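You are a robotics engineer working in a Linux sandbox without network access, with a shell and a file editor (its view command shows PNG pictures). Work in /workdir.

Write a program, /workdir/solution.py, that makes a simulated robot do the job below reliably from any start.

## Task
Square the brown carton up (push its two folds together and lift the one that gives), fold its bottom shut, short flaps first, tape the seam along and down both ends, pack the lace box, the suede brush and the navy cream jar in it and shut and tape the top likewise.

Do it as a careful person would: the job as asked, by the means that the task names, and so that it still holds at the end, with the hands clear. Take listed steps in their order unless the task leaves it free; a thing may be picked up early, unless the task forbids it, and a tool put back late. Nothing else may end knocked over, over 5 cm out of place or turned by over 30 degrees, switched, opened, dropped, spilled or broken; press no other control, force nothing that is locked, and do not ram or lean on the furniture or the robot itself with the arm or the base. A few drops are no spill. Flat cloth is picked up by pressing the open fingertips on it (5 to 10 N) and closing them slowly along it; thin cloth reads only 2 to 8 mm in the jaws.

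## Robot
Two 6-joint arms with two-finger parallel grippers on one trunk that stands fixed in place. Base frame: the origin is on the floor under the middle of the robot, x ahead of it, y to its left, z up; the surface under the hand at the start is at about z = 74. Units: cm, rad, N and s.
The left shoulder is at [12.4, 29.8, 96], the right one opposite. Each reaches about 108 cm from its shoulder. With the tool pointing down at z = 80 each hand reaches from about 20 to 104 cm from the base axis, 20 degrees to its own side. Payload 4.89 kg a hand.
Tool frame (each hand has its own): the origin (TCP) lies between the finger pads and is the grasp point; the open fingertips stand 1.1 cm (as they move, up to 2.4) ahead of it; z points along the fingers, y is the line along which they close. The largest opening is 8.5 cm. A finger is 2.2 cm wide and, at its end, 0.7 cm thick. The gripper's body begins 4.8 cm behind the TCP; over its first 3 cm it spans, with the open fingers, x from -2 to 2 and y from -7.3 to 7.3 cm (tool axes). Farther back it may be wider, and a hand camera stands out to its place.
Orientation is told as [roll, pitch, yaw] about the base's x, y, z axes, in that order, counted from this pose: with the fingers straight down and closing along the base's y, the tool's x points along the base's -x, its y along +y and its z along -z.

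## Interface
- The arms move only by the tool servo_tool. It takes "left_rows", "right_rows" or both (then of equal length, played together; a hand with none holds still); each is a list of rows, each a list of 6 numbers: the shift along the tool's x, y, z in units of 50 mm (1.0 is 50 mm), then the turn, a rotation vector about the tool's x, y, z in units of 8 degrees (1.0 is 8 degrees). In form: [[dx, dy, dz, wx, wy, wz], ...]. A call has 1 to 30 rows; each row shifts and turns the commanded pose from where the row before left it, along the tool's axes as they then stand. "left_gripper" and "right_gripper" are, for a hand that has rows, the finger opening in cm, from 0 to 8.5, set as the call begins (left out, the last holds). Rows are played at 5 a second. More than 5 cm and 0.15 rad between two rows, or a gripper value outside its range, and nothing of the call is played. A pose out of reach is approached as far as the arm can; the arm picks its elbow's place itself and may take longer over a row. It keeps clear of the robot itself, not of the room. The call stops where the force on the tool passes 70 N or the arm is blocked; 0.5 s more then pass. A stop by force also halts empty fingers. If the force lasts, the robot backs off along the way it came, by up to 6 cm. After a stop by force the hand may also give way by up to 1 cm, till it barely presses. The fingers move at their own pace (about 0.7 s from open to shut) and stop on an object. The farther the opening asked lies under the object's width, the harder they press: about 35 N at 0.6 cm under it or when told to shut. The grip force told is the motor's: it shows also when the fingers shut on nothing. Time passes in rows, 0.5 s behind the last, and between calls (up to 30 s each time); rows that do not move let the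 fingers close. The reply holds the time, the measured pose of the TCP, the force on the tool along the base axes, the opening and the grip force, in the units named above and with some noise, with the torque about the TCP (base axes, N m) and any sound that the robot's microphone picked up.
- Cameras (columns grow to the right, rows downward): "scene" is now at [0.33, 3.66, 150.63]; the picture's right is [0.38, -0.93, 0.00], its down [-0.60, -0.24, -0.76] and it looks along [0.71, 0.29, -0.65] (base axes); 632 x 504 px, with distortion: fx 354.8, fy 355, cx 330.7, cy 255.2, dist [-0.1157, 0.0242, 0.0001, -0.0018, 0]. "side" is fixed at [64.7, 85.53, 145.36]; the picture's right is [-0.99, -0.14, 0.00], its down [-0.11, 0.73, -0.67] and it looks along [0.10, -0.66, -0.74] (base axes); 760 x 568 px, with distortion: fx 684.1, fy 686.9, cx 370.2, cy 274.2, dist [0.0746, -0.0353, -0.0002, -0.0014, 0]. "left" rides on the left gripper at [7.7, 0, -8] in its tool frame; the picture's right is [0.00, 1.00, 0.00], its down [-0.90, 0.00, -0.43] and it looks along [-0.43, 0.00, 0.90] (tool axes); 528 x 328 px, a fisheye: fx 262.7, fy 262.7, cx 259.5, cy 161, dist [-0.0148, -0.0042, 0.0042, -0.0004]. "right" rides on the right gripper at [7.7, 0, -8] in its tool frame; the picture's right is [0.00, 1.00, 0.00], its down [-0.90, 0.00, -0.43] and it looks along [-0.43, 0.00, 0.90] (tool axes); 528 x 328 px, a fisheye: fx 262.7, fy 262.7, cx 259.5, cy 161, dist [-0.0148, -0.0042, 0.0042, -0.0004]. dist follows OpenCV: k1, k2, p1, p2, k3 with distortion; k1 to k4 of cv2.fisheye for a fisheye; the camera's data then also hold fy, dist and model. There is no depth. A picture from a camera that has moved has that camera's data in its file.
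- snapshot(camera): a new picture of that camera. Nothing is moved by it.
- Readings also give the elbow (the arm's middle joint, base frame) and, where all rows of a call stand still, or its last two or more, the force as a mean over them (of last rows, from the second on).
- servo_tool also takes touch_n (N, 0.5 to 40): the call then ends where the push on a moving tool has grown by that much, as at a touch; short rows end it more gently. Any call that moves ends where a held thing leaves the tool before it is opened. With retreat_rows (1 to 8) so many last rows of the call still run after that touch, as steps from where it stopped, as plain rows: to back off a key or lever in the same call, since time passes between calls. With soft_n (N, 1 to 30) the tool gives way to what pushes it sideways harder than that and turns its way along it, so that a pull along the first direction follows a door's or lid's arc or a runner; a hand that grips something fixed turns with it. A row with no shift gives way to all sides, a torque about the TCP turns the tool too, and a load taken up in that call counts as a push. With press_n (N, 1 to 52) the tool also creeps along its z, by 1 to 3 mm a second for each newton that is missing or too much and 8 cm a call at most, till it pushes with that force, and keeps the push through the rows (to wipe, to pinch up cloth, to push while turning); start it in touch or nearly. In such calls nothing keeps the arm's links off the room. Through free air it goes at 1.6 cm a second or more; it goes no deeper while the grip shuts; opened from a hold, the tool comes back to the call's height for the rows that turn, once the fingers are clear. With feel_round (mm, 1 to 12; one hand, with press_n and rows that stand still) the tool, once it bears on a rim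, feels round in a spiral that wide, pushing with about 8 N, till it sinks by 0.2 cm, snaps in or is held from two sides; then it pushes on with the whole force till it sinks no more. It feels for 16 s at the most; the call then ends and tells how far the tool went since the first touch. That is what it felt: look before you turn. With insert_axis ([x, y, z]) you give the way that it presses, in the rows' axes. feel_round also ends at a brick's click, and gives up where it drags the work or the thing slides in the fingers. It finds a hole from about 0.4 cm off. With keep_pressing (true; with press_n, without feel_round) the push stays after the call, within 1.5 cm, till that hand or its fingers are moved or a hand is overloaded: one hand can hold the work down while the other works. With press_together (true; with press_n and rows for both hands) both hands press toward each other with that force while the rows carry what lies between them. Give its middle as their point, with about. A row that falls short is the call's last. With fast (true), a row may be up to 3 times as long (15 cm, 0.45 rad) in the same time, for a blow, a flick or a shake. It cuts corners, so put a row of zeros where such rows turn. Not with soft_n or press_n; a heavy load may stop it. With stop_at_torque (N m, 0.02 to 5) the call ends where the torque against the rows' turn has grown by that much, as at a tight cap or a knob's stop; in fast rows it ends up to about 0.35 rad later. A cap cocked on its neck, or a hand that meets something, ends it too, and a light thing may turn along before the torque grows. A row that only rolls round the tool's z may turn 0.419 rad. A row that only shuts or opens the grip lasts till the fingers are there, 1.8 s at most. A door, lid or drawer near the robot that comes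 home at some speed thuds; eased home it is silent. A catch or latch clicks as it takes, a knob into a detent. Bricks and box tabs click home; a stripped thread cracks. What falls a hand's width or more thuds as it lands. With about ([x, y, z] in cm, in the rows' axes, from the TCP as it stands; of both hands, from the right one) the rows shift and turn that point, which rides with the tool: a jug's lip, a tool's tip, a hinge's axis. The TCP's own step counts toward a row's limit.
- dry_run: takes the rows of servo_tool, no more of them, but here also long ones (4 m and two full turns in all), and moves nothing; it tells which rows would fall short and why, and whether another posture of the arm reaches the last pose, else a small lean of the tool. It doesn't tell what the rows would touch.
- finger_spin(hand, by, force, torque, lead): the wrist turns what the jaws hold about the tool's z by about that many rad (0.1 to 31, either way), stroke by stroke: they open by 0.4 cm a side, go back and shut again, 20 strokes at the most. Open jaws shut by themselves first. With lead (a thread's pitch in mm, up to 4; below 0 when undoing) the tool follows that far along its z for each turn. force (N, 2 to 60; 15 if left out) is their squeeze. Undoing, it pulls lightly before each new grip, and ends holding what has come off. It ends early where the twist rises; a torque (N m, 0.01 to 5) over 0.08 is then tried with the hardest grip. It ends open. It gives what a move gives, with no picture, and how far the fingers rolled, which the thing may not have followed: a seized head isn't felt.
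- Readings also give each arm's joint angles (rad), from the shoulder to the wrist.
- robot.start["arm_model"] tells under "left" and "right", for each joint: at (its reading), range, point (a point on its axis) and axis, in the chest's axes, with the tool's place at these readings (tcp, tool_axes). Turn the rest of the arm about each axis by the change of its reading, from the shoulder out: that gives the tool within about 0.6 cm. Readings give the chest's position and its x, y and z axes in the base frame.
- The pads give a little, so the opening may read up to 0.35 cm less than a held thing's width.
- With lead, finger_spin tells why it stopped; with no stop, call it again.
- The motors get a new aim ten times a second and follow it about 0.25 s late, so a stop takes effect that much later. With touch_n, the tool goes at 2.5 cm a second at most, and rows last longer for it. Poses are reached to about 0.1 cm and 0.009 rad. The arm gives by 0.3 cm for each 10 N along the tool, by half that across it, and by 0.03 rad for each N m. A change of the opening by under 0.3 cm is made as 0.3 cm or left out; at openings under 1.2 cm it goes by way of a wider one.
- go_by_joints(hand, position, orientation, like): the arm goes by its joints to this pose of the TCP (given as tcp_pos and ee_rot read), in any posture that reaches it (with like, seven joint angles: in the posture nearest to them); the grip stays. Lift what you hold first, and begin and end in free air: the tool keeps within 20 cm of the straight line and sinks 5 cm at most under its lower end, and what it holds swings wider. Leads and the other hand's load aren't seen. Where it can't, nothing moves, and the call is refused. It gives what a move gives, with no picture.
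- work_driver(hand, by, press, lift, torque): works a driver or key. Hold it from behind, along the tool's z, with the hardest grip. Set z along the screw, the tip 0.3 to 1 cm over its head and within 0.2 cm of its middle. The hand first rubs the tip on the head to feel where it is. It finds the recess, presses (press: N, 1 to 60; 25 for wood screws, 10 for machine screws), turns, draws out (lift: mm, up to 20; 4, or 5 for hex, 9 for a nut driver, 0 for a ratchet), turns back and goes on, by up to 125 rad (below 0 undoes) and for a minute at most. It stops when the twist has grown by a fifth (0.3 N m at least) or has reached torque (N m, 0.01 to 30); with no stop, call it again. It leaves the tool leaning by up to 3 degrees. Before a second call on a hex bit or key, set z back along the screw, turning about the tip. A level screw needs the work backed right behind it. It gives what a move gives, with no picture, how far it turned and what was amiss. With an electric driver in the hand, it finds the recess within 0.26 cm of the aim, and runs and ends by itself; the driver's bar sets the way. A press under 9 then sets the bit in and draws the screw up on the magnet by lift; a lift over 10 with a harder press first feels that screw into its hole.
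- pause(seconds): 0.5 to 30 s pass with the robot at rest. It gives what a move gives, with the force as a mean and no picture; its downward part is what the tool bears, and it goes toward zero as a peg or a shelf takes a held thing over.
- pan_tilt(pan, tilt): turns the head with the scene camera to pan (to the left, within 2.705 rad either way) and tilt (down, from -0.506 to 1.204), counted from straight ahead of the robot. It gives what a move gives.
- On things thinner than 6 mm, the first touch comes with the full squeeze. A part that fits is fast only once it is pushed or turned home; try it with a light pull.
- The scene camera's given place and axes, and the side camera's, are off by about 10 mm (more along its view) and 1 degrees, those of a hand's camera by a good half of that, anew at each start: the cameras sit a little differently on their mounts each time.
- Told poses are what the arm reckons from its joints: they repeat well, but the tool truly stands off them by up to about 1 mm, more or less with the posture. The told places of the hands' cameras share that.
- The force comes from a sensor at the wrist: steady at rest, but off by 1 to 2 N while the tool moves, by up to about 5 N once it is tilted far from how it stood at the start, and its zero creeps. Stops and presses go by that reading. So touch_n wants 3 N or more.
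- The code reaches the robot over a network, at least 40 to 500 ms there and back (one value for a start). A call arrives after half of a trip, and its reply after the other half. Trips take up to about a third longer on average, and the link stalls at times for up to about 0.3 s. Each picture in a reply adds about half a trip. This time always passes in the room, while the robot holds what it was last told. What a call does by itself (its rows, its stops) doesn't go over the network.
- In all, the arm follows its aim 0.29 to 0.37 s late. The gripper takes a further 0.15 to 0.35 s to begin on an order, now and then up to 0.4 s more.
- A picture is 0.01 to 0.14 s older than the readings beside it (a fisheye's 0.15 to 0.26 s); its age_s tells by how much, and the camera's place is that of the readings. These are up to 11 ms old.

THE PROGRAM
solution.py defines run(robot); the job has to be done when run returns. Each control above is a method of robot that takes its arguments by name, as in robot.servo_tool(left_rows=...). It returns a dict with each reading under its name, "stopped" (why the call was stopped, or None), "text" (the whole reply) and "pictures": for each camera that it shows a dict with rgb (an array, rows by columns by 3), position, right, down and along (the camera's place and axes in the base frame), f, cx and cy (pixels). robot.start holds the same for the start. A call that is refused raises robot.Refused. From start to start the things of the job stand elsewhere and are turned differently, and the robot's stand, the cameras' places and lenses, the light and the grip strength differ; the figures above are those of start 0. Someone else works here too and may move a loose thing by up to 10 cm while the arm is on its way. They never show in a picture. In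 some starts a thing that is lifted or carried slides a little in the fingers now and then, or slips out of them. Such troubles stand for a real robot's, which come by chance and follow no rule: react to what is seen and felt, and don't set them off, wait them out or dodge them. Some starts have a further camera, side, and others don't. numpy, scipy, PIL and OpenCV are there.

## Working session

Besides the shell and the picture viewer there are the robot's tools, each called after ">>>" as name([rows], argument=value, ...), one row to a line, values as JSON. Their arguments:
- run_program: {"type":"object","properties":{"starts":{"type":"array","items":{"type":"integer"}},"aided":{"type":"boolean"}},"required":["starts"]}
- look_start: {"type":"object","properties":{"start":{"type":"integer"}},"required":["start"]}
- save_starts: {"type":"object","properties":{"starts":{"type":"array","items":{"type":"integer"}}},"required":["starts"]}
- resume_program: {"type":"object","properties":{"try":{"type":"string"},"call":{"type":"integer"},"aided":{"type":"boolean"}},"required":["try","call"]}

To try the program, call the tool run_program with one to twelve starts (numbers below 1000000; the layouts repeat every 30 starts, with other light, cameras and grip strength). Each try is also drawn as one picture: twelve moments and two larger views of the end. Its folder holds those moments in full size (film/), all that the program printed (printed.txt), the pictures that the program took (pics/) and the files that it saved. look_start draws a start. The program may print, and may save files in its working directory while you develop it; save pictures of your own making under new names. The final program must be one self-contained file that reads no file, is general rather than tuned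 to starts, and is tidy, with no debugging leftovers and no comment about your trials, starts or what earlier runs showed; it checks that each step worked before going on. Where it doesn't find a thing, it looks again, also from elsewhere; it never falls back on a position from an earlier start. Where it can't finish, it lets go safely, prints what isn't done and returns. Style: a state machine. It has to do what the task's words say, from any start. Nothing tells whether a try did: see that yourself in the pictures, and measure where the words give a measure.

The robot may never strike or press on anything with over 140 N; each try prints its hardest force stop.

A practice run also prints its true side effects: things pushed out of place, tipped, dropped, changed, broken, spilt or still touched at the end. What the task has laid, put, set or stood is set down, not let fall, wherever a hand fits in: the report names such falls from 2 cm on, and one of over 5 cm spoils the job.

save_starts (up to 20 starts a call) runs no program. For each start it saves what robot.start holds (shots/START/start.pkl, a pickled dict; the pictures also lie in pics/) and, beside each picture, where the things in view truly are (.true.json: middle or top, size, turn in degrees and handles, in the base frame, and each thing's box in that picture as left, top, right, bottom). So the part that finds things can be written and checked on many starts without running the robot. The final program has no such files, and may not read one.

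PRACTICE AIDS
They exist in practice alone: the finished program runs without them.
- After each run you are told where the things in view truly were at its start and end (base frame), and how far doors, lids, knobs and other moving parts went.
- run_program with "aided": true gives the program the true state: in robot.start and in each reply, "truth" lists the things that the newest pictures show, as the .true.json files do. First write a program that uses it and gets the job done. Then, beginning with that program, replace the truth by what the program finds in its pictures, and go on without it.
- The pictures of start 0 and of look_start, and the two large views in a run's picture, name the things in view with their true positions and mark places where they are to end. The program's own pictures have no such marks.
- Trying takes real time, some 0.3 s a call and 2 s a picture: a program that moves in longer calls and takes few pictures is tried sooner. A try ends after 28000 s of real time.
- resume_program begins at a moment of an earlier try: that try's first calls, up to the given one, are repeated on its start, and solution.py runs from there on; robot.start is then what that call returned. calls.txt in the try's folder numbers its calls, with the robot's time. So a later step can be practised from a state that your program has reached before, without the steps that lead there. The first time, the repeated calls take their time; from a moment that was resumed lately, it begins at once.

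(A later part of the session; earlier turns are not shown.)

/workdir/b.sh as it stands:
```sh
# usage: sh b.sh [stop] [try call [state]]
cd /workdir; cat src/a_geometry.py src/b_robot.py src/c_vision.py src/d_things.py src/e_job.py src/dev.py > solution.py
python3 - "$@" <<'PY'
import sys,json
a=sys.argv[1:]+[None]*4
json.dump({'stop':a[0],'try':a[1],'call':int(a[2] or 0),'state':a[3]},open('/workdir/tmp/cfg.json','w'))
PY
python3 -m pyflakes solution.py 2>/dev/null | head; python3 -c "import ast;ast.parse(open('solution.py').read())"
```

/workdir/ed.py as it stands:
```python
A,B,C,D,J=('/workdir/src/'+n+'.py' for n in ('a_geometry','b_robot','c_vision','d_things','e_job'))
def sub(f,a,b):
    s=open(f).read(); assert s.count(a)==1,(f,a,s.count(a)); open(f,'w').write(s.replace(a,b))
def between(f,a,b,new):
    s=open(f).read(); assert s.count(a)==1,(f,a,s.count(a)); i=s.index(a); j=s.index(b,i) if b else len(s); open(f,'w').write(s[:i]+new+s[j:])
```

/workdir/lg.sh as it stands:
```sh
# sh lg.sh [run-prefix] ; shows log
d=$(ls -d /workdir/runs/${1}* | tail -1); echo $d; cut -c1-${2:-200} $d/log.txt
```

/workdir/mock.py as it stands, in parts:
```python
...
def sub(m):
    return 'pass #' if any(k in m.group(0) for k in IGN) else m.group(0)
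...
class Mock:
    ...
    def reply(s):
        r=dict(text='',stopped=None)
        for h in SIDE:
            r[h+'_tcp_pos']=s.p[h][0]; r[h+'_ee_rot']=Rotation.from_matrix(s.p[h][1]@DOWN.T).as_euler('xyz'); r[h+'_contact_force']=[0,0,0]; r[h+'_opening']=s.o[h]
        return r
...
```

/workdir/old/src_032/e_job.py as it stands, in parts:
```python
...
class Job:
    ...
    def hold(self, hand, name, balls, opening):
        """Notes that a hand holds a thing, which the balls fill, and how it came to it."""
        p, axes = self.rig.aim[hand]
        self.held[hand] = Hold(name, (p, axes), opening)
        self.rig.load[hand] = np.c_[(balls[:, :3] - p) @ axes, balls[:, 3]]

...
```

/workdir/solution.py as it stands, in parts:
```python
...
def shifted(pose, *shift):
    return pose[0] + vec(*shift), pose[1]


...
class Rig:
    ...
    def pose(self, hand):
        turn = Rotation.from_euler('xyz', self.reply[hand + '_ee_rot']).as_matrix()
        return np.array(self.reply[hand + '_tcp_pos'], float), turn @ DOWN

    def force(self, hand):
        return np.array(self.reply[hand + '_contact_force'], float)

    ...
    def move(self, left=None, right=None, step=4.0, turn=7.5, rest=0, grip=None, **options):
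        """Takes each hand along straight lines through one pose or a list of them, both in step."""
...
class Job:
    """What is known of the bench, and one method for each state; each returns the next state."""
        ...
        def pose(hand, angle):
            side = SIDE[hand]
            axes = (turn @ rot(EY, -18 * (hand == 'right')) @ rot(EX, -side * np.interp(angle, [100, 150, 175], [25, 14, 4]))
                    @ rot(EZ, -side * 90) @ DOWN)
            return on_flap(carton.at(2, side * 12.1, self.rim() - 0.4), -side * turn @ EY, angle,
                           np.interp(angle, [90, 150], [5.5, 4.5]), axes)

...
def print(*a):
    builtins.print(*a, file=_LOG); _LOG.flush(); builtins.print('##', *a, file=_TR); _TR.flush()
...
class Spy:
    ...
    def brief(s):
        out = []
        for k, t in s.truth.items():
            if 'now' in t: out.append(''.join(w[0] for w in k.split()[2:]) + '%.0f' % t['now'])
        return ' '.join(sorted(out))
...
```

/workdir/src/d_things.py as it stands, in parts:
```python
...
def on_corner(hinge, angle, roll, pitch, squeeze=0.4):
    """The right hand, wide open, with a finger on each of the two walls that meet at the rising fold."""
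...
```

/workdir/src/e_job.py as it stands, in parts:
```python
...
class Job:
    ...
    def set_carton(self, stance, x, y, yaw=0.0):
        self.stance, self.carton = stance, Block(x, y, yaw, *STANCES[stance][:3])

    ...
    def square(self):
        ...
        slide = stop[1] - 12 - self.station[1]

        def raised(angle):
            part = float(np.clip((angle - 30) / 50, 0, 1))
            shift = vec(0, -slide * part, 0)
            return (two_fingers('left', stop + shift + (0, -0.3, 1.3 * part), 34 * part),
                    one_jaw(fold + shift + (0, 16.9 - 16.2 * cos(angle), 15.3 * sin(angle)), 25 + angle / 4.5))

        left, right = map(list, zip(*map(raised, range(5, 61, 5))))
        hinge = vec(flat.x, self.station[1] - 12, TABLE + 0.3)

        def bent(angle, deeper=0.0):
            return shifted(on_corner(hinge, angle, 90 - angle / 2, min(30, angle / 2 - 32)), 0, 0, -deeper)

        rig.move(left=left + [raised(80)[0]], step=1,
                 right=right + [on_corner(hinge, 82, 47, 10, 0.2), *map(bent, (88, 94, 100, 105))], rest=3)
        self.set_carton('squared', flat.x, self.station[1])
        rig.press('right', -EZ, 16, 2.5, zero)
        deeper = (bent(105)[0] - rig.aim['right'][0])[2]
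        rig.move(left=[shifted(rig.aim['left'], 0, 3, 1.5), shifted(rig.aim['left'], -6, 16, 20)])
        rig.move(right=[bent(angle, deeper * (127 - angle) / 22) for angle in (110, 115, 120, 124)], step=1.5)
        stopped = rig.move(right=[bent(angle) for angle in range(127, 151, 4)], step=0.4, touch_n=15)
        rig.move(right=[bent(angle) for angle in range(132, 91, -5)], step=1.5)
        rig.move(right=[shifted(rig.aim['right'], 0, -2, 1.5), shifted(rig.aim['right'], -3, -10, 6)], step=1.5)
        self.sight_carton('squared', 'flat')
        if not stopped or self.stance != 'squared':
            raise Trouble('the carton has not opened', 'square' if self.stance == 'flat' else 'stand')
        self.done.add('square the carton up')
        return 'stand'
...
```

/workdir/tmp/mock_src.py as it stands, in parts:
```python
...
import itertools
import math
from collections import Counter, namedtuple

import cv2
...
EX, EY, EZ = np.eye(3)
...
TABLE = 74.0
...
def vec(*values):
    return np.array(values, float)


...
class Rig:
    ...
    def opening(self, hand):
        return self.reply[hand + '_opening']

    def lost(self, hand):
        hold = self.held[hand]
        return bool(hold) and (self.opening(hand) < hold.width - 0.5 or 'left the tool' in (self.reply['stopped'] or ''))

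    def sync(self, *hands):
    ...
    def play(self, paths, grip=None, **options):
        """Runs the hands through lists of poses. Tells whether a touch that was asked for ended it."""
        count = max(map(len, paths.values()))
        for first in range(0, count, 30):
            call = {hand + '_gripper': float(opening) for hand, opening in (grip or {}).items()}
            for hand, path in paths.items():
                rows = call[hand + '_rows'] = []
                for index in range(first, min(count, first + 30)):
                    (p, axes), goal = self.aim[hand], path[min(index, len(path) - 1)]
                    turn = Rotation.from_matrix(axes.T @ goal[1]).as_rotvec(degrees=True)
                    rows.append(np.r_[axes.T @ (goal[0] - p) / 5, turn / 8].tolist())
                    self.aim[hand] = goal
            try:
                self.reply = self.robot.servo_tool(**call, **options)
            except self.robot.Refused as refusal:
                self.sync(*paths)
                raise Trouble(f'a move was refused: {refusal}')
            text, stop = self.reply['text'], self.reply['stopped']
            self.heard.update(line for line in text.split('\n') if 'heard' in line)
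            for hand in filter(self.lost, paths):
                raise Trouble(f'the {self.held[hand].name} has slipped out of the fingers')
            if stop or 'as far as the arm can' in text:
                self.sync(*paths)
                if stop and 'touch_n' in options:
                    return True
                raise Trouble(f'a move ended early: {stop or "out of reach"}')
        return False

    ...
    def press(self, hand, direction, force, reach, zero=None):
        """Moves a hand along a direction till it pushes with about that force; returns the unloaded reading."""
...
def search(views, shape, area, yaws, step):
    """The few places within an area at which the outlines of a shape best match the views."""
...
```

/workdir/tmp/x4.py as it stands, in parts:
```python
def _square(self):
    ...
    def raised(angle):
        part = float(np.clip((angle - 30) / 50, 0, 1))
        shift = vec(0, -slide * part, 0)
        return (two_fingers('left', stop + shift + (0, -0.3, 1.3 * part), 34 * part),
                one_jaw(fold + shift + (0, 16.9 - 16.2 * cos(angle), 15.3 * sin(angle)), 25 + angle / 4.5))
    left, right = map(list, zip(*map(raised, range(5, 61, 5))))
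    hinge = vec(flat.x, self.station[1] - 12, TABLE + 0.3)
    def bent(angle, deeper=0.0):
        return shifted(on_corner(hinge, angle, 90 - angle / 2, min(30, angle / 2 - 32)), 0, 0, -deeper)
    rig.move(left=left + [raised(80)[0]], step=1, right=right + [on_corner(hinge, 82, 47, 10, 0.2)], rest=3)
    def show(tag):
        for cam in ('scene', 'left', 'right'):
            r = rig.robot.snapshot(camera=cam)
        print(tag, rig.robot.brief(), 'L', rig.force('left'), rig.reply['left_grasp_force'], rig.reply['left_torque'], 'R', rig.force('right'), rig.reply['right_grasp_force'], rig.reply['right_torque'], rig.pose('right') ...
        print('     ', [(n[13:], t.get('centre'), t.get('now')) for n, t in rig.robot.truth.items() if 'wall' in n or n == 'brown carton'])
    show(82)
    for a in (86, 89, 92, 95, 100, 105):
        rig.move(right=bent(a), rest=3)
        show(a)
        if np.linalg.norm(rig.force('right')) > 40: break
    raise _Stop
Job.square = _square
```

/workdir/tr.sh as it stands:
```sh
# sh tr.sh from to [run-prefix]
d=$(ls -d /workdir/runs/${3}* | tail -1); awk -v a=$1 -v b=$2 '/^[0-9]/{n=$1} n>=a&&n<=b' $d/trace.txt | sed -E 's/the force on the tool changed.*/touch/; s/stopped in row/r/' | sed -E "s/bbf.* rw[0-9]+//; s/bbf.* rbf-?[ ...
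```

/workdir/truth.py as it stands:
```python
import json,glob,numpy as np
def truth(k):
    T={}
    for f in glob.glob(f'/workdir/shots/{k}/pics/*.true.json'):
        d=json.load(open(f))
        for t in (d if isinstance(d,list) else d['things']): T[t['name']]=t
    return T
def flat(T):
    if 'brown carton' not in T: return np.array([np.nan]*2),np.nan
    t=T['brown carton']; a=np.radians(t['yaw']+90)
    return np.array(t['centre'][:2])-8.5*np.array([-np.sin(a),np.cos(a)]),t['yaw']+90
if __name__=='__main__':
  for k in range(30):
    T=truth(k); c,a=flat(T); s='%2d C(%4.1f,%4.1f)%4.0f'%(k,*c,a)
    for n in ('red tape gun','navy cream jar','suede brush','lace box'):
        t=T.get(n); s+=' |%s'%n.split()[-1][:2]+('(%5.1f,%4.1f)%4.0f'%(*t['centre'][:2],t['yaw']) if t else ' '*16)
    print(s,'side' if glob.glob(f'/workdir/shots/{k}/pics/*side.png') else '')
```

>>> resume_program(try="035_start7", call=94, aided=true)

```text
start 7: the program ran to its end; ended at 282 s after 35 calls; force stops 0; side effects: carton right is still touched; carton back is still touched; carton left is still touched; picture: runs/036_start7/film.png
truly, at the start (base frame, cm): brown carton middle [84.6, 35.2, 74.2], turned -93.0 degrees; lace box middle [104.8, 4.1, 75.3], turned -177.0 degrees; brown carton inside top [80.2, 35.4, 82.8], turned -93.0 degrees; suede brush middle [88.3, 0.3, 76.0], turned 3.0 degrees; navy cream jar middle [77.2, 3.2, 76.1], turned -24.0 degrees; brown carton left bottom flap middle [75.8, 39.2, 74.9], turned to 0.0 degrees (shut 90.0, open 0.0); brown carton front bottom flap middle [75.3, 35.7, 74.2], turned to 0.0 degrees (shut 90.0, open 0.0); brown carton left wall middle [84.8, 38.7, 74.9], turned to 2.0 degrees (shut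 90.0, open 0.0); brown carton right bottom flap middle [74.5, 15.2, 74.5], turned to -0.0 degrees (shut 90.0, open 0.0); brown carton back bottom flap middle [74.3, 18.8, 75.2], turned to 0.0 degrees (shut 90.0, open 0.0); brown carton back wall middle [83.6, 18.2, 75.2], turned to 178.0 degrees (shut 90.0, open 0.0); brown carton left top flap middle [93.8, 38.2, 74.9], turned to 0.0 degrees (shut 90.0, open 0.0)
truly, at the end (base frame, cm): brown carton middle [73.6, 22.0, 74.9], turned -89.0 degrees; lace box middle [93.8, 37.6, 75.3], turned -89.0 degrees; brown carton inside top [69.2, 21.4, 83.6], turned -89.0 degrees; suede brush middle [75.8, -6.1, 76.1], turned 30.0 degrees; navy cream jar middle [98.4, 25.9, 76.1], turned 51.0 degrees; brown carton left wall middle [73.4, 36.1, 84.1], turned to 106.2 degrees (shut 90.0, open 0.0); brown carton right wall middle [73.8, 11.8, 82.7], turned to 106.2 degrees (shut 90.0, open 0.0); brown carton back wall middle [73.6, 25.8, 91.8], turned to 73.8 degrees (shut 90.0, open 0.0); brown carton right top flap middle [82.8, 11.9, 82.7], turned to -0.0 degrees (shut 90.0, open 0.0); brown carton left bottom flap middle [64.4, 35.9, 84.1], turned to 0.0 degrees (shut 90.0, open 0.0); brown carton left top flap middle [82.4, 36.2, 84.1], turned to 0.0 degrees (shut 90.0, open 0.0); brown carton right bottom flap middle [64.8, 11.6, 82.7], turned to -0.0 degrees (shut 90.0, open 0.0); brown carton back top flap middle [82.9, 25.9, 91.8], turned to 0.0 degrees (shut 90.0, open 0.0); brown carton back bottom flap middle [64.2, 25.6, 91.9], turned to 0.0 degrees (shut 90.0, open 0.0); brown carton front bottom flap middle [64.2, 21.9, 74.9], turned to 0.1 degrees (shut 90.0, open 0.0); brown carton front top flap middle [83.0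, 22.2, 74.9], turned to 0.2 degrees (shut 90.0, open 0.0)
truly, parts that move: brown carton left bottom flap turns from 90 (shut) to 0 (open) degrees: 0 at the start, 0 to 0 on the way, 0 at the end; brown carton front bottom flap turns from 90 (shut) to 0 (open) degrees: 0 at the start, 0 to 0.2 on the way, 0.1 at the end; brown carton left wall turns from 90 (shut) to 0 (open) degrees: 2 at the start, 2 to 106.2 on the way, 106.2 at the end; brown carton right bottom flap turns from 90 (shut) to 0 (open) degrees: -0 at the start, -0 to -0 on the way, -0 at the end; brown carton back bottom flap turns from 90 (shut) to 0 (open) degrees: 0 at the start, 0 to 0 on the way, 0 at the end; brown carton back wall turns from 90 (shut) to 0 (open) degrees: 178 at the start, 73.8 to 178 on the way, 73.8 at the end; brown carton left top flap turns from 90 (shut) to 0 (open) degrees: 0 at the start, 0 to 0 on the way, 0 at the end; brown carton back top flap turns from 90 (shut) to 0 (open) degrees: 0 at the start, 0 to 0 on the way, 0 at the end
```

```bash
cd /workdir && sh lg.sh 036 420; ls runs/036*/pics | tail -8
```

```text
/workdir/runs/036_start7
[94 t235 cpu0] square flat (73.7,27.4,0.6) 
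82 bbf0 btf0 bw96 fbf0 ftf0 lbf0 ltf0 lw84 rbf-0 rtf-0 rw84 L [ 0.   7.2 -4.7] 1.2 [-0.24, 0.02, 0.34] R [-0.2 -5.2  7.6] 0.8 [-0.06, 0.05, 0.11] [74.58 10.14 89.45]
      [('', [73.6, 22.2, 74.9], None), ('back wall', [73.6, 19.3, 92.0], 96.5), ('left wall', [73.5, 32.9, 84.1], 83.5), ('right wall', [73.8, 8.6, 82.7], 83.5)]
86 bbf0 btf0 bw93 fbf0 ftf0 lbf0 ltf0 lw87 rbf-0 rtf-0 rw87 L [-0.4  7.3 -5.7] 0.9 [-0.18, 0.04, 0.36] R [ 1.  -8.2  9.7] 1.6 [-0.14, 0.16, 0.16] [74.53 10.81 89.54]
      [('', [73.6, 22.2, 74.8], None), ('back wall', [73.6, 20.3, 92.1], 93.4), ('left wall', [73.5, 33.4, 84.2], 86.6), ('right wall', [73.8, 9.1, 82.8], 86.6)]
89 bbf0 btf0 bw92 fbf0 ftf0 lbf0 ltf0 lw88 rbf-0 rtf-0 rw88 L [ 0.6 10.9 -9.7] 0.6 [0.01, 0.17, 0.38] R [ -0.1 -12.1   7.1] 1.8 [0.33, 0.08, 0.28] [74.59 11.31 89.61]
      [('', [73.6, 22.4, 74.8], None), ('back wall', [73.7, 20.8, 92.1], 92.5), ('left wall', [73.5, 33.8, 84.0], 87.5), ('right wall', [73.8, 9.4, 82.8], 87.5)]
92 bbf0 btf0 bw92 fbf0 ftf0 lbf0 ltf0 lw88 rbf-0 rtf-0 rw88 L [  1.2  14.3 -10.4] 0.6 [0.08, 0.21, 0.35] R [ -0.8 -17.    9.9] 2.3 [0.58, 0.05, 0.27] [74.6  11.81 89.84]
      [('', [73.6, 22.5, 74.8], None), ('back wall', [73.7, 21.4, 92.2], 91.5), ('left wall', [73.5, 34.1, 84.0], 88.5), ('right wall', [73.9, 9.8, 83.0], 88.5)]
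95 bbf0 btf0 bw91 fbf0 ftf0 lbf0 ltf0 lw89 rbf-0 rtf-0 rw89 L [  1.2  17.  -11.1] 0.1 [0.16, 0.19, 0.41] R [ -1.5 -21.2  12.9] 2.5 [0.55, 0.06, 0.23] [74.66 12.28 90.14]
      [('', [73.7, 22.6, 75.0], None), ('back wall', [73.8, 21.9, 92.3], 90.8), ('left wall', [73.5, 34.4, 84.0], 89.3), ('right wall', [73.9, 10.1, 83.4], 89.2)]
100 bbf0 btf0 bw78 fbf0 ftf0 lbf0 ltf0 lw102 rbf-0 rtf-0 rw102 L [ 0.2  4.8 -5.3] 0.8 [-0.09, 0.1, 0.32] R [-0.7 -3.5 10.3] 1.2 [0.16, 0.03, 0.14] [74.37 14.16 89.97]
      [('', [73.6, 22.1, 74.9], None), ('back wall', [73.6, 24.7, 92.0], 77.8), ('left wall', [73.4, 35.5, 84.1], 102.2), ('right wall', [73.8, 11.2, 82.8], 102.2)]
105 bbf0 btf0 bw74 fbf0 ftf0 lbf0 ltf0 lw106 rbf-0 rtf-0 rw106 L [ 0.6  7.4 -6.2] 0.0 [-0.96, 0.15, 0.1] R [-0.3 -8.7 10.9] 2.0 [0.29, 0.05, 0.24] [74.3  15.14 89.94]
      [('', [73.6, 22.0, 74.9], None), ('back wall', [73.6, 25.8, 91.8], 73.8), ('left wall', [73.4, 36.1, 84.1], 106.2), ('right wall', [73.8, 11.8, 82.7], 106.2)]
[129 t281] end bbf0 btf0 bw74 fbf0 ftf0 lbf0 ltf0 lw106 rbf-0 rtf-0 rw106
154_right.json
154_right.png
156_scene.json
156_scene.png
157_left.json
157_left.png
158_right.json
158_right.png
```

```bash
cd /workdir && python3 - <<'EOF'
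s=open('tmp/x4.py').read()
i=s.index("    def show(tag):")
s=s[:i]+'''    def show(tag):
        print(tag, 'L', rig.force('left'), 'R', rig.force('right'), rig.pose('right')[0] - rig.aim['right'][0])
    def ang():
        rig.robot.snapshot(camera='right'); return rig.robot.brief().split()[2]
    for name, seq in (('up', (85, 88, 91, 94, 97, 100, 105)), ('down', (100, 97, 94, 91, 88, 85, 82, 78)), ('up', (85, 88, 91, 94, 97, 100, 105)), ('fast', (78, 105, 78, 105))):
        print(name)
        for a in seq:
            rig.move(right=bent(a), rest=3)
            show('%d %s' % (a, ang()))
            if np.linalg.norm(rig.force('right')) > 45: break
    raise _Stop
Job.square = _square
'''
s=s.replace("1.3 * part","1.0 * part")
open('tmp/x5.py','w').write(s)
EOF
sh b.sh stand 035_start7 94 && cat tmp/x5.py >> solution.py
```

```text
(no output)
```

>>> resume_program(try="035_start7", call=94, aided=true)

```text
start 7: the program ran to its end; ended at 315 s after 44 calls; force stops 2, the hardest at 84 N; side effects: carton on the floor; picture: runs/037_start7/film.png
truly, at the start (base frame, cm): brown carton middle [84.6, 35.2, 74.2], turned -93.0 degrees; lace box middle [104.8, 4.1, 75.3], turned -177.0 degrees; brown carton inside top [80.2, 35.4, 82.8], turned -93.0 degrees; suede brush middle [88.3, 0.3, 76.0], turned 3.0 degrees; navy cream jar middle [77.2, 3.2, 76.1], turned -24.0 degrees; brown carton left bottom flap middle [75.8, 39.2, 74.9], turned to 0.0 degrees (shut 90.0, open 0.0); brown carton front bottom flap middle [75.3, 35.7, 74.2], turned to 0.0 degrees (shut 90.0, open 0.0); brown carton left wall middle [84.8, 38.7, 74.9], turned to 2.0 degrees (shut 90.0, open 0.0); brown carton right bottom flap middle [74.5, 15.2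, 74.5], turned to -0.0 degrees (shut 90.0, open 0.0); brown carton back bottom flap middle [74.3, 18.8, 75.2], turned to 0.0 degrees (shut 90.0, open 0.0); brown carton back wall middle [83.6, 18.2, 75.2], turned to 178.0 degrees (shut 90.0, open 0.0); brown carton left top flap middle [93.8, 38.2, 74.9], turned to 0.0 degrees (shut 90.0, open 0.0)
truly, at the end (base frame, cm): brown carton middle [36.8, 5.6, 12.4], turned 76.0 degrees; lace box middle [93.8, 37.6, 75.3], turned -89.0 degrees; suede brush middle [75.8, -6.1, 76.1], turned 30.0 degrees; navy cream jar middle [98.4, 25.9, 76.1], turned 51.0 degrees
truly, parts that move: brown carton left bottom flap turns from 90 (shut) to 0 (open) degrees: 0 at the start, -0.9 to 0 on the way, -0.9 at the end; brown carton front bottom flap turns from 90 (shut) to 0 (open) degrees: 0 at the start, 0 to 0.2 on the way, 0.1 at the end; brown carton left wall turns from 90 (shut) to 0 (open) degrees: 2 at the start, 2 to 135.1 on the way, 135.1 at the end; brown carton right bottom flap turns from 90 (shut) to 0 (open) degrees: -0 at the start, -0 to -0 on the way, 0 at the end; brown carton back bottom flap turns from 90 (shut) to 0 (open) degrees: 0 at the start, 0 to 2.6 on the way, 2.6 at the end; brown carton back wall turns from 90 (shut) to 0 (open) degrees: 178 at the start, 45 to 178 on the way, 45 at the end; brown carton left top flap turns from 90 (shut) to 0 (open) degrees: 0 at the start, 0 to 35.8 on the way, 35.8 at the end; brown carton front top flap turns from 90 (shut) to 0 (open) degrees: 0 at the start, 0 to 0.3 on the way, 0.3 at the end
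```

```bash
cd /workdir && sh lg.sh 037 420
```

```text
/workdir/runs/037_start7
[94 t235 cpu0] square flat (73.7,27.4,0.6) 
up
85 bw95 L [-0.5  7.1 -3.4] R [ 1.  -6.5 10.5] [ 0.1  -0.34  0.54]
88 bw93 L [-0.4  8.1 -3.7] R [ -0.6 -13.6   8.2] [ 0.15 -0.58  0.43]
91 bw93 L [ 0.3 11.5 -4.5] R [ -0.2 -18.6   9.7] [ 0.22 -0.76  0.62]
94 bw92 L [-0.5 14.1 -4.1] R [  0.  -22.4  14.1] [ 0.22 -0.96  0.89]
97 bw91 L [ 0.1 15.6 -4.8] R [ -1.6 -28.4  19.2] [ 0.32 -1.13  1.31]
100 bw90 L [ 0.4 17.8 -5.3] R [ -1.3 -33.7  23.3] [ 0.36 -1.32  1.57]
square: a move ended early: stopped in row 4 (right hand): the held thing left the tool; the commanded pose is now the measured one
[116 t278 cpu1] square flat (73.6,27.6,0.7) bbf0 btf0 bw67 fbf0 ftf0 lbf0 ltf0 lw113 rbf-0 rtf-0 rw113
square: a move ended early: stopped in row 7 (right hand): the force on the tool passed its limit at 84 N (the readings are from after the stop); the commanded pose is now the measured one
[117 t280 cpu1] square flat (73.6,27.6,0.7) bbf0 btf-11 bw45 fbf0 ftf0 lbf0 ltf16 lw135 rbf-0 rtf-0 rw135
square: a move ended early: stopped in row 7 (right hand): the force on the tool passed its limit at 77 N (the readings are from after the stop); the commanded pose is now the measured one
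[118 t283 cpu1] square flat (73.6,27.6,0.7) bbf1 btf-20 bw46 fbf0 ftf0 lbf-1 ltf28 lw134 rbf-0 rtf-0 rw134
square: the carton is not seen flat
[124 t290 cpu2] square flat (73.6,27.6,0.7) bbf3 btf-27 bw45 fbf0 ftf0 lbf-1 ltf36 lw135 rbf0 rtf-0 rw135
square: the carton is not seen flat
[130 t297 cpu2] square flat (73.6,27.6,0.7) bbf3 btf-27 bw45 fbf0 ftf0 lbf-1 ltf36 lw135 rbf0 rtf-0 rw135
square: the carton is not seen flat
[136 t304 cpu3] finish flat (73.6,27.6,0.7) bbf3 btf-27 bw45 fbf0 ftf0 lbf-1 ltf36 lw135 rbf0 rtf-0 rw135
Not done: square the carton up, fold the bottom shut, tape the bottom, pack the lace box, pack the suede brush, pack the navy cream jar, fold the top shut, tape the top
[138 t315] end bbf3 btf-27 bw45 fbf0 ftf0 lbf-1 ltf36 lw135 rbf0 rtf-0 rw135
```

```bash
cd /workdir && ls runs/036_start7/pics | grep png | tail -22 | tr '\n' ' '; python3 - <<'EOF'
import cv2,glob,numpy as np
fs=sorted(glob.glob('/workdir/runs/036_start7/pics/*.png'))[-21:]
sc,l,r=[cv2.imread(f) for f in fs[12:15]]
print(fs[12:15])
sc=cv2.resize(sc[130:380,60:400],None,fx=3,fy=3,interpolation=cv2.INTER_CUBIC)
top=np.hstack([l,r]); W=max(top.shape[1],sc.shape[1])
pad=lambda a:np.pad(a,((0,0),(0,W-a.shape[1]),(0,0)))
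cv2.imwrite('/workdir/tmp/m1.png',np.vstack([pad(top),pad(sc)]))
EOF
```

```text
123_left.png 132_scene.png 133_left.png 134_right.png 136_scene.png 137_left.png 138_right.png 140_scene.png 141_left.png 142_right.png 144_scene.png 145_left.png 146_right.png 148_scene.png 149_left.png 150_right.png 152_scene.png 153_left.png 154_right.png 156_scene.png 157_left.png 158_right.png ['/workdir/runs/036_start7/pics/148_scene.png', '/workdir/runs/036_start7/pics/149_left.png', '/workdir/runs/036_start7/pics/150_right.png']
```

View /workdir/tmp/m1.png

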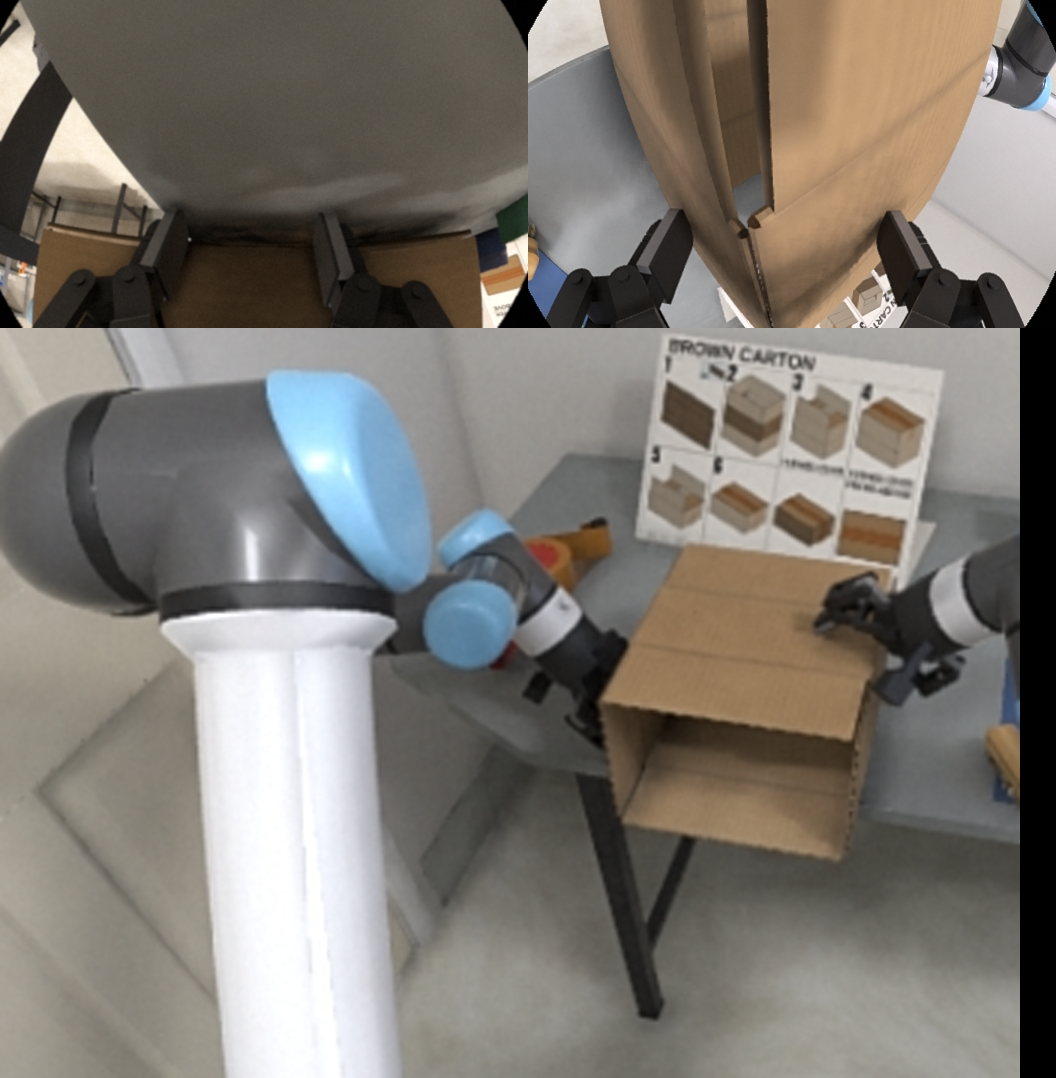

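```bash
cd /workdir && python3 - <<'EOF'
s=open('tmp/x4.py').read()
i=s.index("    rig.move(left=left + [raised(80)[0]]")
s=s[:i]+'''    rig.move(left=left + [raised(80)[0]], step=1, right=right + [raised(62)[1]], rest=3)
    def show(tag):
        rig.robot.snapshot(camera='right')
        print(tag, rig.robot.brief().split()[2], 'L', rig.force('left'), 'R', rig.force('right'), rig.pose('right')[0] - rig.aim['right'][0])
    show('62')
    def go(tag, way, **kw):
        try:
            r = rig.move(right=way, **kw)
        except Trouble as e:
            r = str(e)[:80]
        show('%s %s' % (tag, r))
    def jaw(a, dz=0):
        p = raised(a)[1]
        return shifted(p, 0, -slide * (1 - float(np.clip((a - 30) / 50, 0, 1))), dz)
    go('jaw70', jaw(70), rest=3)
    go('jaw to 100 touch', [jaw(a) for a in range(75, 101, 5)], step=0.5, touch_n=10)
    go('back 70', [jaw(a) for a in (85, 80, 75, 70)], step=1, rest=3)
    for a in (80, 84, 87, 90, 93, 96):
        go('jaw %d' % a, jaw(a), rest=3)
        if np.linalg.norm(rig.force('right')) > 22: break
    go('back 70', [jaw(a) for a in (85, 80, 75, 70)], step=1, rest=3)
    raise _Stop
Job.square = _square
'''
s=s.replace("1.3 * part","1.0 * part")
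open('tmp/x5.py','w').write(s)
EOF
sh b.sh stand 035_start7 94 && cat tmp/x5.py >> solution.py
```

```text
(no output)
```

>>> resume_program(try="035_start7", call=94, aided=true)

```text
start 7: the program ran to its end; ended at 291 s after 29 calls; force stops 0; side effects: carton right is still touched; carton left is still touched; picture: runs/038_start7/film.png
truly, at the start (base frame, cm): brown carton middle [84.6, 35.2, 74.2], turned -93.0 degrees; lace box middle [104.8, 4.1, 75.3], turned -177.0 degrees; brown carton inside top [80.2, 35.4, 82.8], turned -93.0 degrees; suede brush middle [88.3, 0.3, 76.0], turned 3.0 degrees; navy cream jar middle [77.2, 3.2, 76.1], turned -24.0 degrees; brown carton left bottom flap middle [75.8, 39.2, 74.9], turned to 0.0 degrees (shut 90.0, open 0.0); brown carton front bottom flap middle [75.3, 35.7, 74.2], turned to 0.0 degrees (shut 90.0, open 0.0); brown carton left wall middle [84.8, 38.7, 74.9], turned to 2.0 degrees (shut 90.0, open 0.0); brown carton right bottom flap middle [74.5, 15.2, 74.5], turned to -0.0 degrees (shut 90.0, open 0.0); brown carton back bottom flap middle [74.3, 18.8, 75.2], turned to 0.0 degrees (shut 90.0, open 0.0); brown carton back wall middle [83.6, 18.2, 75.2], turned to 178.0 degrees (shut 90.0, open 0.0); brown carton left top flap middle [93.8, 38.2, 74.9], turned to 0.0 degrees (shut 90.0, open 0.0)
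truly, at the end (base frame, cm): brown carton middle [73.5, 21.9, 74.6], turned -90.0 degrees; lace box middle [93.8, 37.6, 75.3], turned -89.0 degrees; brown carton inside top [69.0, 22.2, 83.2], turned -90.0 degrees; suede brush middle [75.8, -6.1, 76.1], turned 30.0 degrees; navy cream jar middle [98.4, 25.9, 76.1], turned 51.0 degrees; brown carton left wall middle [73.5, 31.2, 82.4], turned to 68.2 degrees (shut 90.0, open 0.0); brown carton back wall middle [73.5, 16.2, 90.9], turned to 111.8 degrees (shut 90.0, open 0.0); brown carton right wall middle [73.5, 6.9, 83.1], turned to 68.2 degrees (shut 90.0, open 0.0); brown carton left bottom flap middle [64.5, 31.2, 82.4], turned to 0.0 degrees (shut 90.0, open 0.0); brown carton left top flap middle [82.5, 31.2, 82.4], turned to 0.0 degrees (shut 90.0, open 0.0); brown carton back top flap middle [82.9, 16.2, 90.9], turned to 0.0 degrees (shut 90.0, open 0.0); brown carton right top flap middle [82.5, 6.9, 83.1], turned to -0.0 degrees (shut 90.0, open 0.0); brown carton back bottom flap middle [64.1, 16.2, 90.9], turned to 0.0 degrees (shut 90.0, open 0.0); brown carton right bottom flap middle [64.5, 6.9, 83.1], turned to -0.0 degrees (shut 90.0, open 0.0); brown carton front bottom flap middle [64.1, 21.9, 74.6], turned to 0.1 degrees (shut 90.0, open 0.0); brown carton front top flap middle [82.9, 21.9, 74.6], turned to 0.1 degrees (shut 90.0, open 0.0)
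truly, parts that move: brown carton left bottom flap turns from 90 (shut) to 0 (open) degrees: 0 at the start, 0 to 0 on the way, 0 at the end; brown carton front bottom flap turns from 90 (shut) to 0 (open) degrees: 0 at the start, 0 to 0.2 on the way, 0.1 at the end; brown carton left wall turns from 90 (shut) to 0 (open) degrees: 2 at the start, 2 to 101 on the way, 68.2 at the end; brown carton right bottom flap turns from 90 (shut) to 0 (open) degrees: -0 at the start, -0 to -0 on the way, -0 at the end; brown carton back bottom flap turns from 90 (shut) to 0 (open) degrees: 0 at the start, 0 to 0 on the way, 0 at the end; brown carton back wall turns from 90 (shut) to 0 (open) degrees: 178 at the start, 79 to 178 on the way, 111.8 at the end; brown carton left top flap turns from 90 (shut) to 0 (open) degrees: 0 at the start, 0 to 0 on the way, 0 at the end; brown carton front top flap turns from 90 (shut) to 0 (open) degrees: 0 at the start, 0 to 0.1 on the way, 0.1 at the end
```

```bash
cd /workdir && sh lg.sh 038 420
```

```text
/workdir/runs/038_start7
[94 t235 cpu1] square flat (73.7,27.4,0.6) 
62 bw97 L [ 0.4  1.1 -0.9] R [ 0.6 -1.9  0.3] [ 0.05 -0.16  0.01]
jaw70 False bw113 L [-0.8  2.  -0.8] R [ 0.6 -1.4 -0.2] [ 0.06 -0.12  0.04]
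jaw to 100 touch False bw79 L [-1.3  4.2 -1.2] R [ 0.7 -5.6  0.4] [ 0.06 -0.23  0.04]
back 70 False bw113 L [-0.6  0.  -1.5] R [ 0.8 -0.4  0. ] [ 0.02 -0.12 -0.03]
jaw 80 False bw101 L [-0.5  0.2 -1.3] R [ 1.  -1.7 -0.2] [ 0.03 -0.11 -0.03]
jaw 84 False bw97 L [-0.9  0.9 -1.3] R [ 0.3 -2.   0.1] [ 0.04 -0.14  0.03]
jaw 87 False bw94 L [-0.6  1.  -1.7] R [ 0.5 -1.9 -0.3] [ 0.05 -0.15 -0.04]
jaw 90 False bw90 L [-0.3  1.  -1.5] R [ 0.9 -2.1 -0.3] [ 0.03 -0.11  0.04]
jaw 93 False bw87 L [-0.4  0.8 -1.5] R [ 0.7 -1.8  0.1] [ 0.04 -0.14  0.01]
jaw 96 False bw83 L [-0.4  0.6 -1.3] R [ 0.1 -1.8  0.1] [ 0.03 -0.15  0.03]
back 70 False bw112 L [-0.6 -0.1 -1.1] R [ 0.4 -0.4 -0.4] [ 0.01 -0.1  -0.07]
[123 t291] end bbf0 btf0 bw112 fbf0 ftf0 lbf0 ltf0 lw68 rbf-0 rtf-0 rw68
```

```bash
cd /workdir && python3 - <<'EOF'
from ed import *
between(J, "        left, right = map(list, zip(*map(raised, range(5, 61, 5))))", "        rig.move(left=[shifted(rig.aim['left'], 0, 3, 1.5)", '''        def bent(angle, deeper=0.0):
            hinge = vec(flat.x, self.station[1] - 12, TABLE + 0.3)
            return shifted(on_corner(hinge, angle, 90 - angle / 2, min(30, angle / 2 - 32)), 0, 0, -deeper)

        left, right = map(list, zip(*map(raised, range(5, 101, 5))))
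        self.set_carton('squared', flat.x, self.station[1])
        rig.move(left=left, right=right + [bent(102)], step=1, turn=4, rest=3)
        rig.press('right', -EZ, 16, 2.5, zero)
        deeper = (bent(102)[0] - rig.aim['right'][0])[2]
''')
sub(J, "deeper * (127 - angle) / 22) for angle in (110, 115, 120, 124)]", "deeper * (127 - angle) / 25) for angle in (108, 114, 119, 124)]")
sub(J, "1.3 * part), 34 * part)", "1.1 * part), 34 * part)")
sub(A, "import math\n", "import math\nimport re\n")
sub(B, """        hold = self.held[hand]
        return bool(hold) and (self.opening(hand) < hold.width - 0.5 or 'left the tool' in (self.reply['stopped'] or ''))
""", """        hold, stop = self.held[hand], self.reply['stopped'] or ''
        return bool(hold) and (self.opening(hand) < hold.width - 0.5 or f'({hand} hand): the held thing left' in stop)
""")
sub(B, """                if stop and 'touch_n' in options:
""", """                if stop and 'held thing left' in stop:  # only card that the open fingers were pressing on
                    row = first + int(re.search(r'\\d+', stop)[0])
                    return self.move(**{hand: path[row:] or path[-1:] for hand, path in paths.items()}, grip=grip, **options)
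                if stop and 'touch_n' in options:
""")
EOF
grep -h "STOP" runs/03[1345]*/trace.txt | grep -o "STOP.*" | cut -c1-75 | sed -E 's/row [0-9]+/row N/' | sort | uniq -c; python3 mock.py 0,1,7 stand | cut -c1-200; sh b.sh lay_over 035_start7 94
```

```text
     44 STOP stopped in row N (left hand): the force on the tool changed by as muc
      2 STOP stopped in row N (left hand): the force on the tool changed by as much
      3 STOP stopped in row N (left hand): the held thing left the tool; the comman
      1 STOP stopped in row N (right hand): the force on the tool changed by as mu
      2 STOP stopped in row N (right hand): the held thing left the tool; the comma
0 E 58.7 st [69.2 32. ] ali ali rel(jar)[85.2 14.   0. ][1s] rel(box)-[0s] pul(box)[90.  20.6 95. ][0s] squ calls 42 rows 426 3s
      tape gun left bottom square:1026 -0.7
      tape gun left bottom square:1028 -0.7
      tape gun left bottom square:1045 -0.6
      carton right bottom square:1050 -2.4
      carton right bottom square:1051 -1.7
1 E 63.7 st [74.2 27.7] ali ali rel(jar)[70.7 -2.   0. ][1s] rel(box)-[0s] pul(box)[91.6  6.3 54. ][0s] rel(box)[88.7 10.  90. ][1s] squ calls 52 rows 470 3s
      carton right bottom square:1050 -2.4
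      carton right bottom square:1051 -1.7
7 E 68.7 st [79.2 22.4] ali ali rel(jar)[98.2 24.   0. ][2s] rel(brush)[75.7 -6.  60. ][1s] rel(box)-[0s] pul(box)[  95.5    7.7 -177. ][0s] rel(box)[93.7 38.  90. ][2s] squ calls 64 rows 611 7s
      carton right bottom square:1045 -0.7
      carton right bottom square:1050 -2.4
      carton right bottom square:1051 -1.7
```

>>> resume_program(try="035_start7", call=94, aided=true)

```text
start 7: the program ran to its end; ended at 570 s after 126 calls; force stops 0; side effects: none; picture: runs/039_start7/film.png
truly, at the start (base frame, cm): brown carton middle [84.6, 35.2, 74.2], turned -93.0 degrees; lace box middle [104.8, 4.1, 75.3], turned -177.0 degrees; brown carton inside top [80.2, 35.4, 82.8], turned -93.0 degrees; suede brush middle [88.3, 0.3, 76.0], turned 3.0 degrees; navy cream jar middle [77.2, 3.2, 76.1], turned -24.0 degrees; brown carton left bottom flap middle [75.8, 39.2, 74.9], turned to 0.0 degrees (shut 90.0, open 0.0); brown carton front bottom flap middle [75.3, 35.7, 74.2], turned to 0.0 degrees (shut 90.0, open 0.0); brown carton left wall middle [84.8, 38.7, 74.9], turned to 2.0 degrees (shut 90.0, open 0.0); brown carton right bottom flap middle [74.5, 15.2, 74.5], turned to -0.0 degrees (shut 90.0, open 0.0); brown carton back bottom flap middle [74.3, 18.8, 75.2], turned to 0.0 degrees (shut 90.0, open 0.0); brown carton back wall middle [83.6, 18.2, 75.2], turned to 178.0 degrees (shut 90.0, open 0.0); brown carton left top flap middle [93.8, 38.2, 74.9], turned to 0.0 degrees (shut 90.0, open 0.0)
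truly, at the end (base frame, cm): brown carton middle [71.8, 21.1, 87.6], turned -87.0 degrees; lace box middle [93.8, 37.6, 75.3], turned -89.0 degrees; brown carton inside top [80.5, 21.6, 92.1], turned -87.0 degrees; suede brush middle [75.8, -6.1, 76.1], turned 30.0 degrees; navy cream jar middle [98.4, 25.9, 76.1], turned 51.0 degrees; brown carton left wall middle [79.9, 34.0, 87.6], turned to 92.0 degrees (shut 90.0, open 0.0); brown carton left bottom flap middle [80.3, 29.7, 92.3], turned to 90.0 degrees (shut 90.0, open 0.0)
truly, parts that move: brown carton left bottom flap turns from 90 (shut) to 0 (open) degrees: 0 at the start, 0 to 161.6 on the way, 90 at the end; brown carton front bottom flap turns from 90 (shut) to 0 (open) degrees: 0 at the start, -1.5 to 90.3 on the way, 90.3 at the end; brown carton left wall turns from 90 (shut) to 0 (open) degrees: 2 at the start, 2 to 135 on the way, 92 at the end; brown carton right bottom flap turns from 90 (shut) to 0 (open) degrees: -0 at the start, -0 to 161.2 on the way, 90 at the end; brown carton back bottom flap turns from 90 (shut) to 0 (open) degrees: 0 at the start, -1.5 to 90.3 on the way, 90 at the end; brown carton back wall turns from 90 (shut) to 0 (open) degrees: 178 at the start, 45 to 178 on the way, 88 at the end; brown carton left top flap turns from 90 (shut) to 0 (open) degrees: 0 at the start, 0 to 0 on the way, 0 at the end; brown carton front top flap turns from 90 (shut) to 0 (open) degrees: 0 at the start, -1.8 to 1 on the way, 0.8 at the end
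```

```bash
cd /workdir && sh lg.sh 039 220; sh tr.sh 100 114 039
```

```text
/workdir/runs/039_start7
[94 t235 cpu0] square flat (73.7,27.4,0.6) 
[112 t288 cpu2] stand squared (73.7,19.5,2.0) bbf0 btf0 bw98 fbf0 ftf0 lbf0 ltf0 lw82 rbf-0 rtf-0 rw82
[122 t318 cpu2] short_flaps bottom open (79.3,22.3,0.0) bbf0 btf0 bw90 fbf0 ftf0 lbf0 ltf0 lw90 rbf-0 rtf-0 rw90
[128 t339 cpu3] long_flaps bottom open (79.4,22.2,0.2) bbf-2 btf0 bw92 fbf-2 ftf1 lbf96 ltf0 lw88 rbf97 rtf-0 rw88
[145 t388 cpu3] take_gun bottom shut (79.4,22.2,-2.5) bbf90 btf3 bw88 fbf88 ftf-1 lbf90 ltf0 lw92 rbf90 rtf-0 rw88
[157 t420 cpu4] tape bottom shut (80.8,22.0,3.7) -0 bbf90 btf3 bw88 fbf88 ftf-1 lbf90 ltf0 lw92 rbf90 rtf-0 rw92
[200 t518 cpu5] return_gun bottom shut (80.8,22.0,3.7) -0 bbf90 btf3 bw88 fbf90 ftf0 lbf90 ltf0 lw92 rbf90 rtf-0 rw92
[209 t539 cpu7] inspect bottom shut (80.8,22.0,3.7) -0 bbf90 btf1 bw88 fbf90 ftf1 lbf90 ltf0 lw92 rbf90 rtf-0 rw92
[220 t570 cpu8] lay_over bottom shut (80.5,21.8,3.0) -0 bbf90 btf1 bw88 fbf90 ftf1 lbf90 ltf0 lw92 rbf90 rtf-0 rw92
[220 t570] end -0 bbf90 btf1 bw88 fbf90 ftf1 lbf90 ltf0 lw92 rbf90 rtf-0 rw92
100 t253 square:1026 6 L(73.4,49.9,76.0) F(0.3,-0.3,0.4) o6.0 R(73.9,9.6,77.8) F(0.3,-0.3,0.2) o8.5 
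101 t255 square:1028 7 L(73.4,49.2,76.0) F(-0.2,10.2,-0.6) o6.0 R(73.9,10.8,77.7) F(-0.1,-11.4,-0.7) o8.6 
102 t262 square:1045 30 L(73.3,37.4,76.2) F(-0.5,2.1,-1.6) o6.0 R(73.8,9.8,93.4) F(0.0,-2.6,0.9) o8.6 
103 t267 square:1045 19 L(73.3,36.2,76.2) F(-0.3,5.2,-3.1) o6.0 R(74.3,14.6,89.7) F(1.5,-5.7,5.1) o8.6 
104 t269 square:1046>press:266 4 R(74.3,14.6,89.7) F(0.0,-4.4,12.8) o8.7 L(73.3,36.2,76.2) F(-0.3,5.1,-3.5) o6.0 
105 t270 square:1046>press:266 4 R(74.3,14.6,89.7) F(-0.5,-4.3,14.9) o8.7 L(73.3,36.2,76.2) F(-0.5,5.2,-3.6) o6.0 
106 t273 square:1048 7 L(67.3,52.0,96.2) F(-0.2,-0.9,-1.7) o6.0 R(74.3,14.8,89.3) F(1.2,0.0,9.1) o8.7 
107 t275 square:1049 4 R(74.0,19.7,87.8) F(0.7,-1.7,0.1) o8.5 
108 t278 square:1050 17 R(74.0,22.5,86.4) F(-0.3,-1.0,1.8) o8.5 STOP r 13 (right hand): touch
109 t281 square:1051 9 R(74.4,12.4,89.4) F(1.2,0.3,4.0) o8.5 
110 t284 square:1052 9 R(71.4,2.5,95.2) F(0.7,-0.4,-1.0) o8.5 
111 t288 sight_carton:762>look:754>T 14 L(68.9,20.5,109.7) F(-0.6,0.2,1.2) o8.5 
112  PIC left  box(93.8,37.6,75.3)-89/0 inside(69.1,21.7,82.8)-89/ brush(75.8,-6.1,76.1)30/0 jar(98.4,25.9,76.1)51/0
## [112 t288 cpu2] stand squared (73.7,19.5,2.0) 
113 t290 sight_carton:762>look:754>T 2 L(69.0,17.7,109.7) F(-0.6,0.6,0.0) o8.5 
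114  PIC left  box(93.8,37.6,75.3)-89/0 inside(69.1,21.7,82.8)-89/ brush(75.8,-6.1,76.1)30/0 jar(98.4,25.9,76.1)51/0
```

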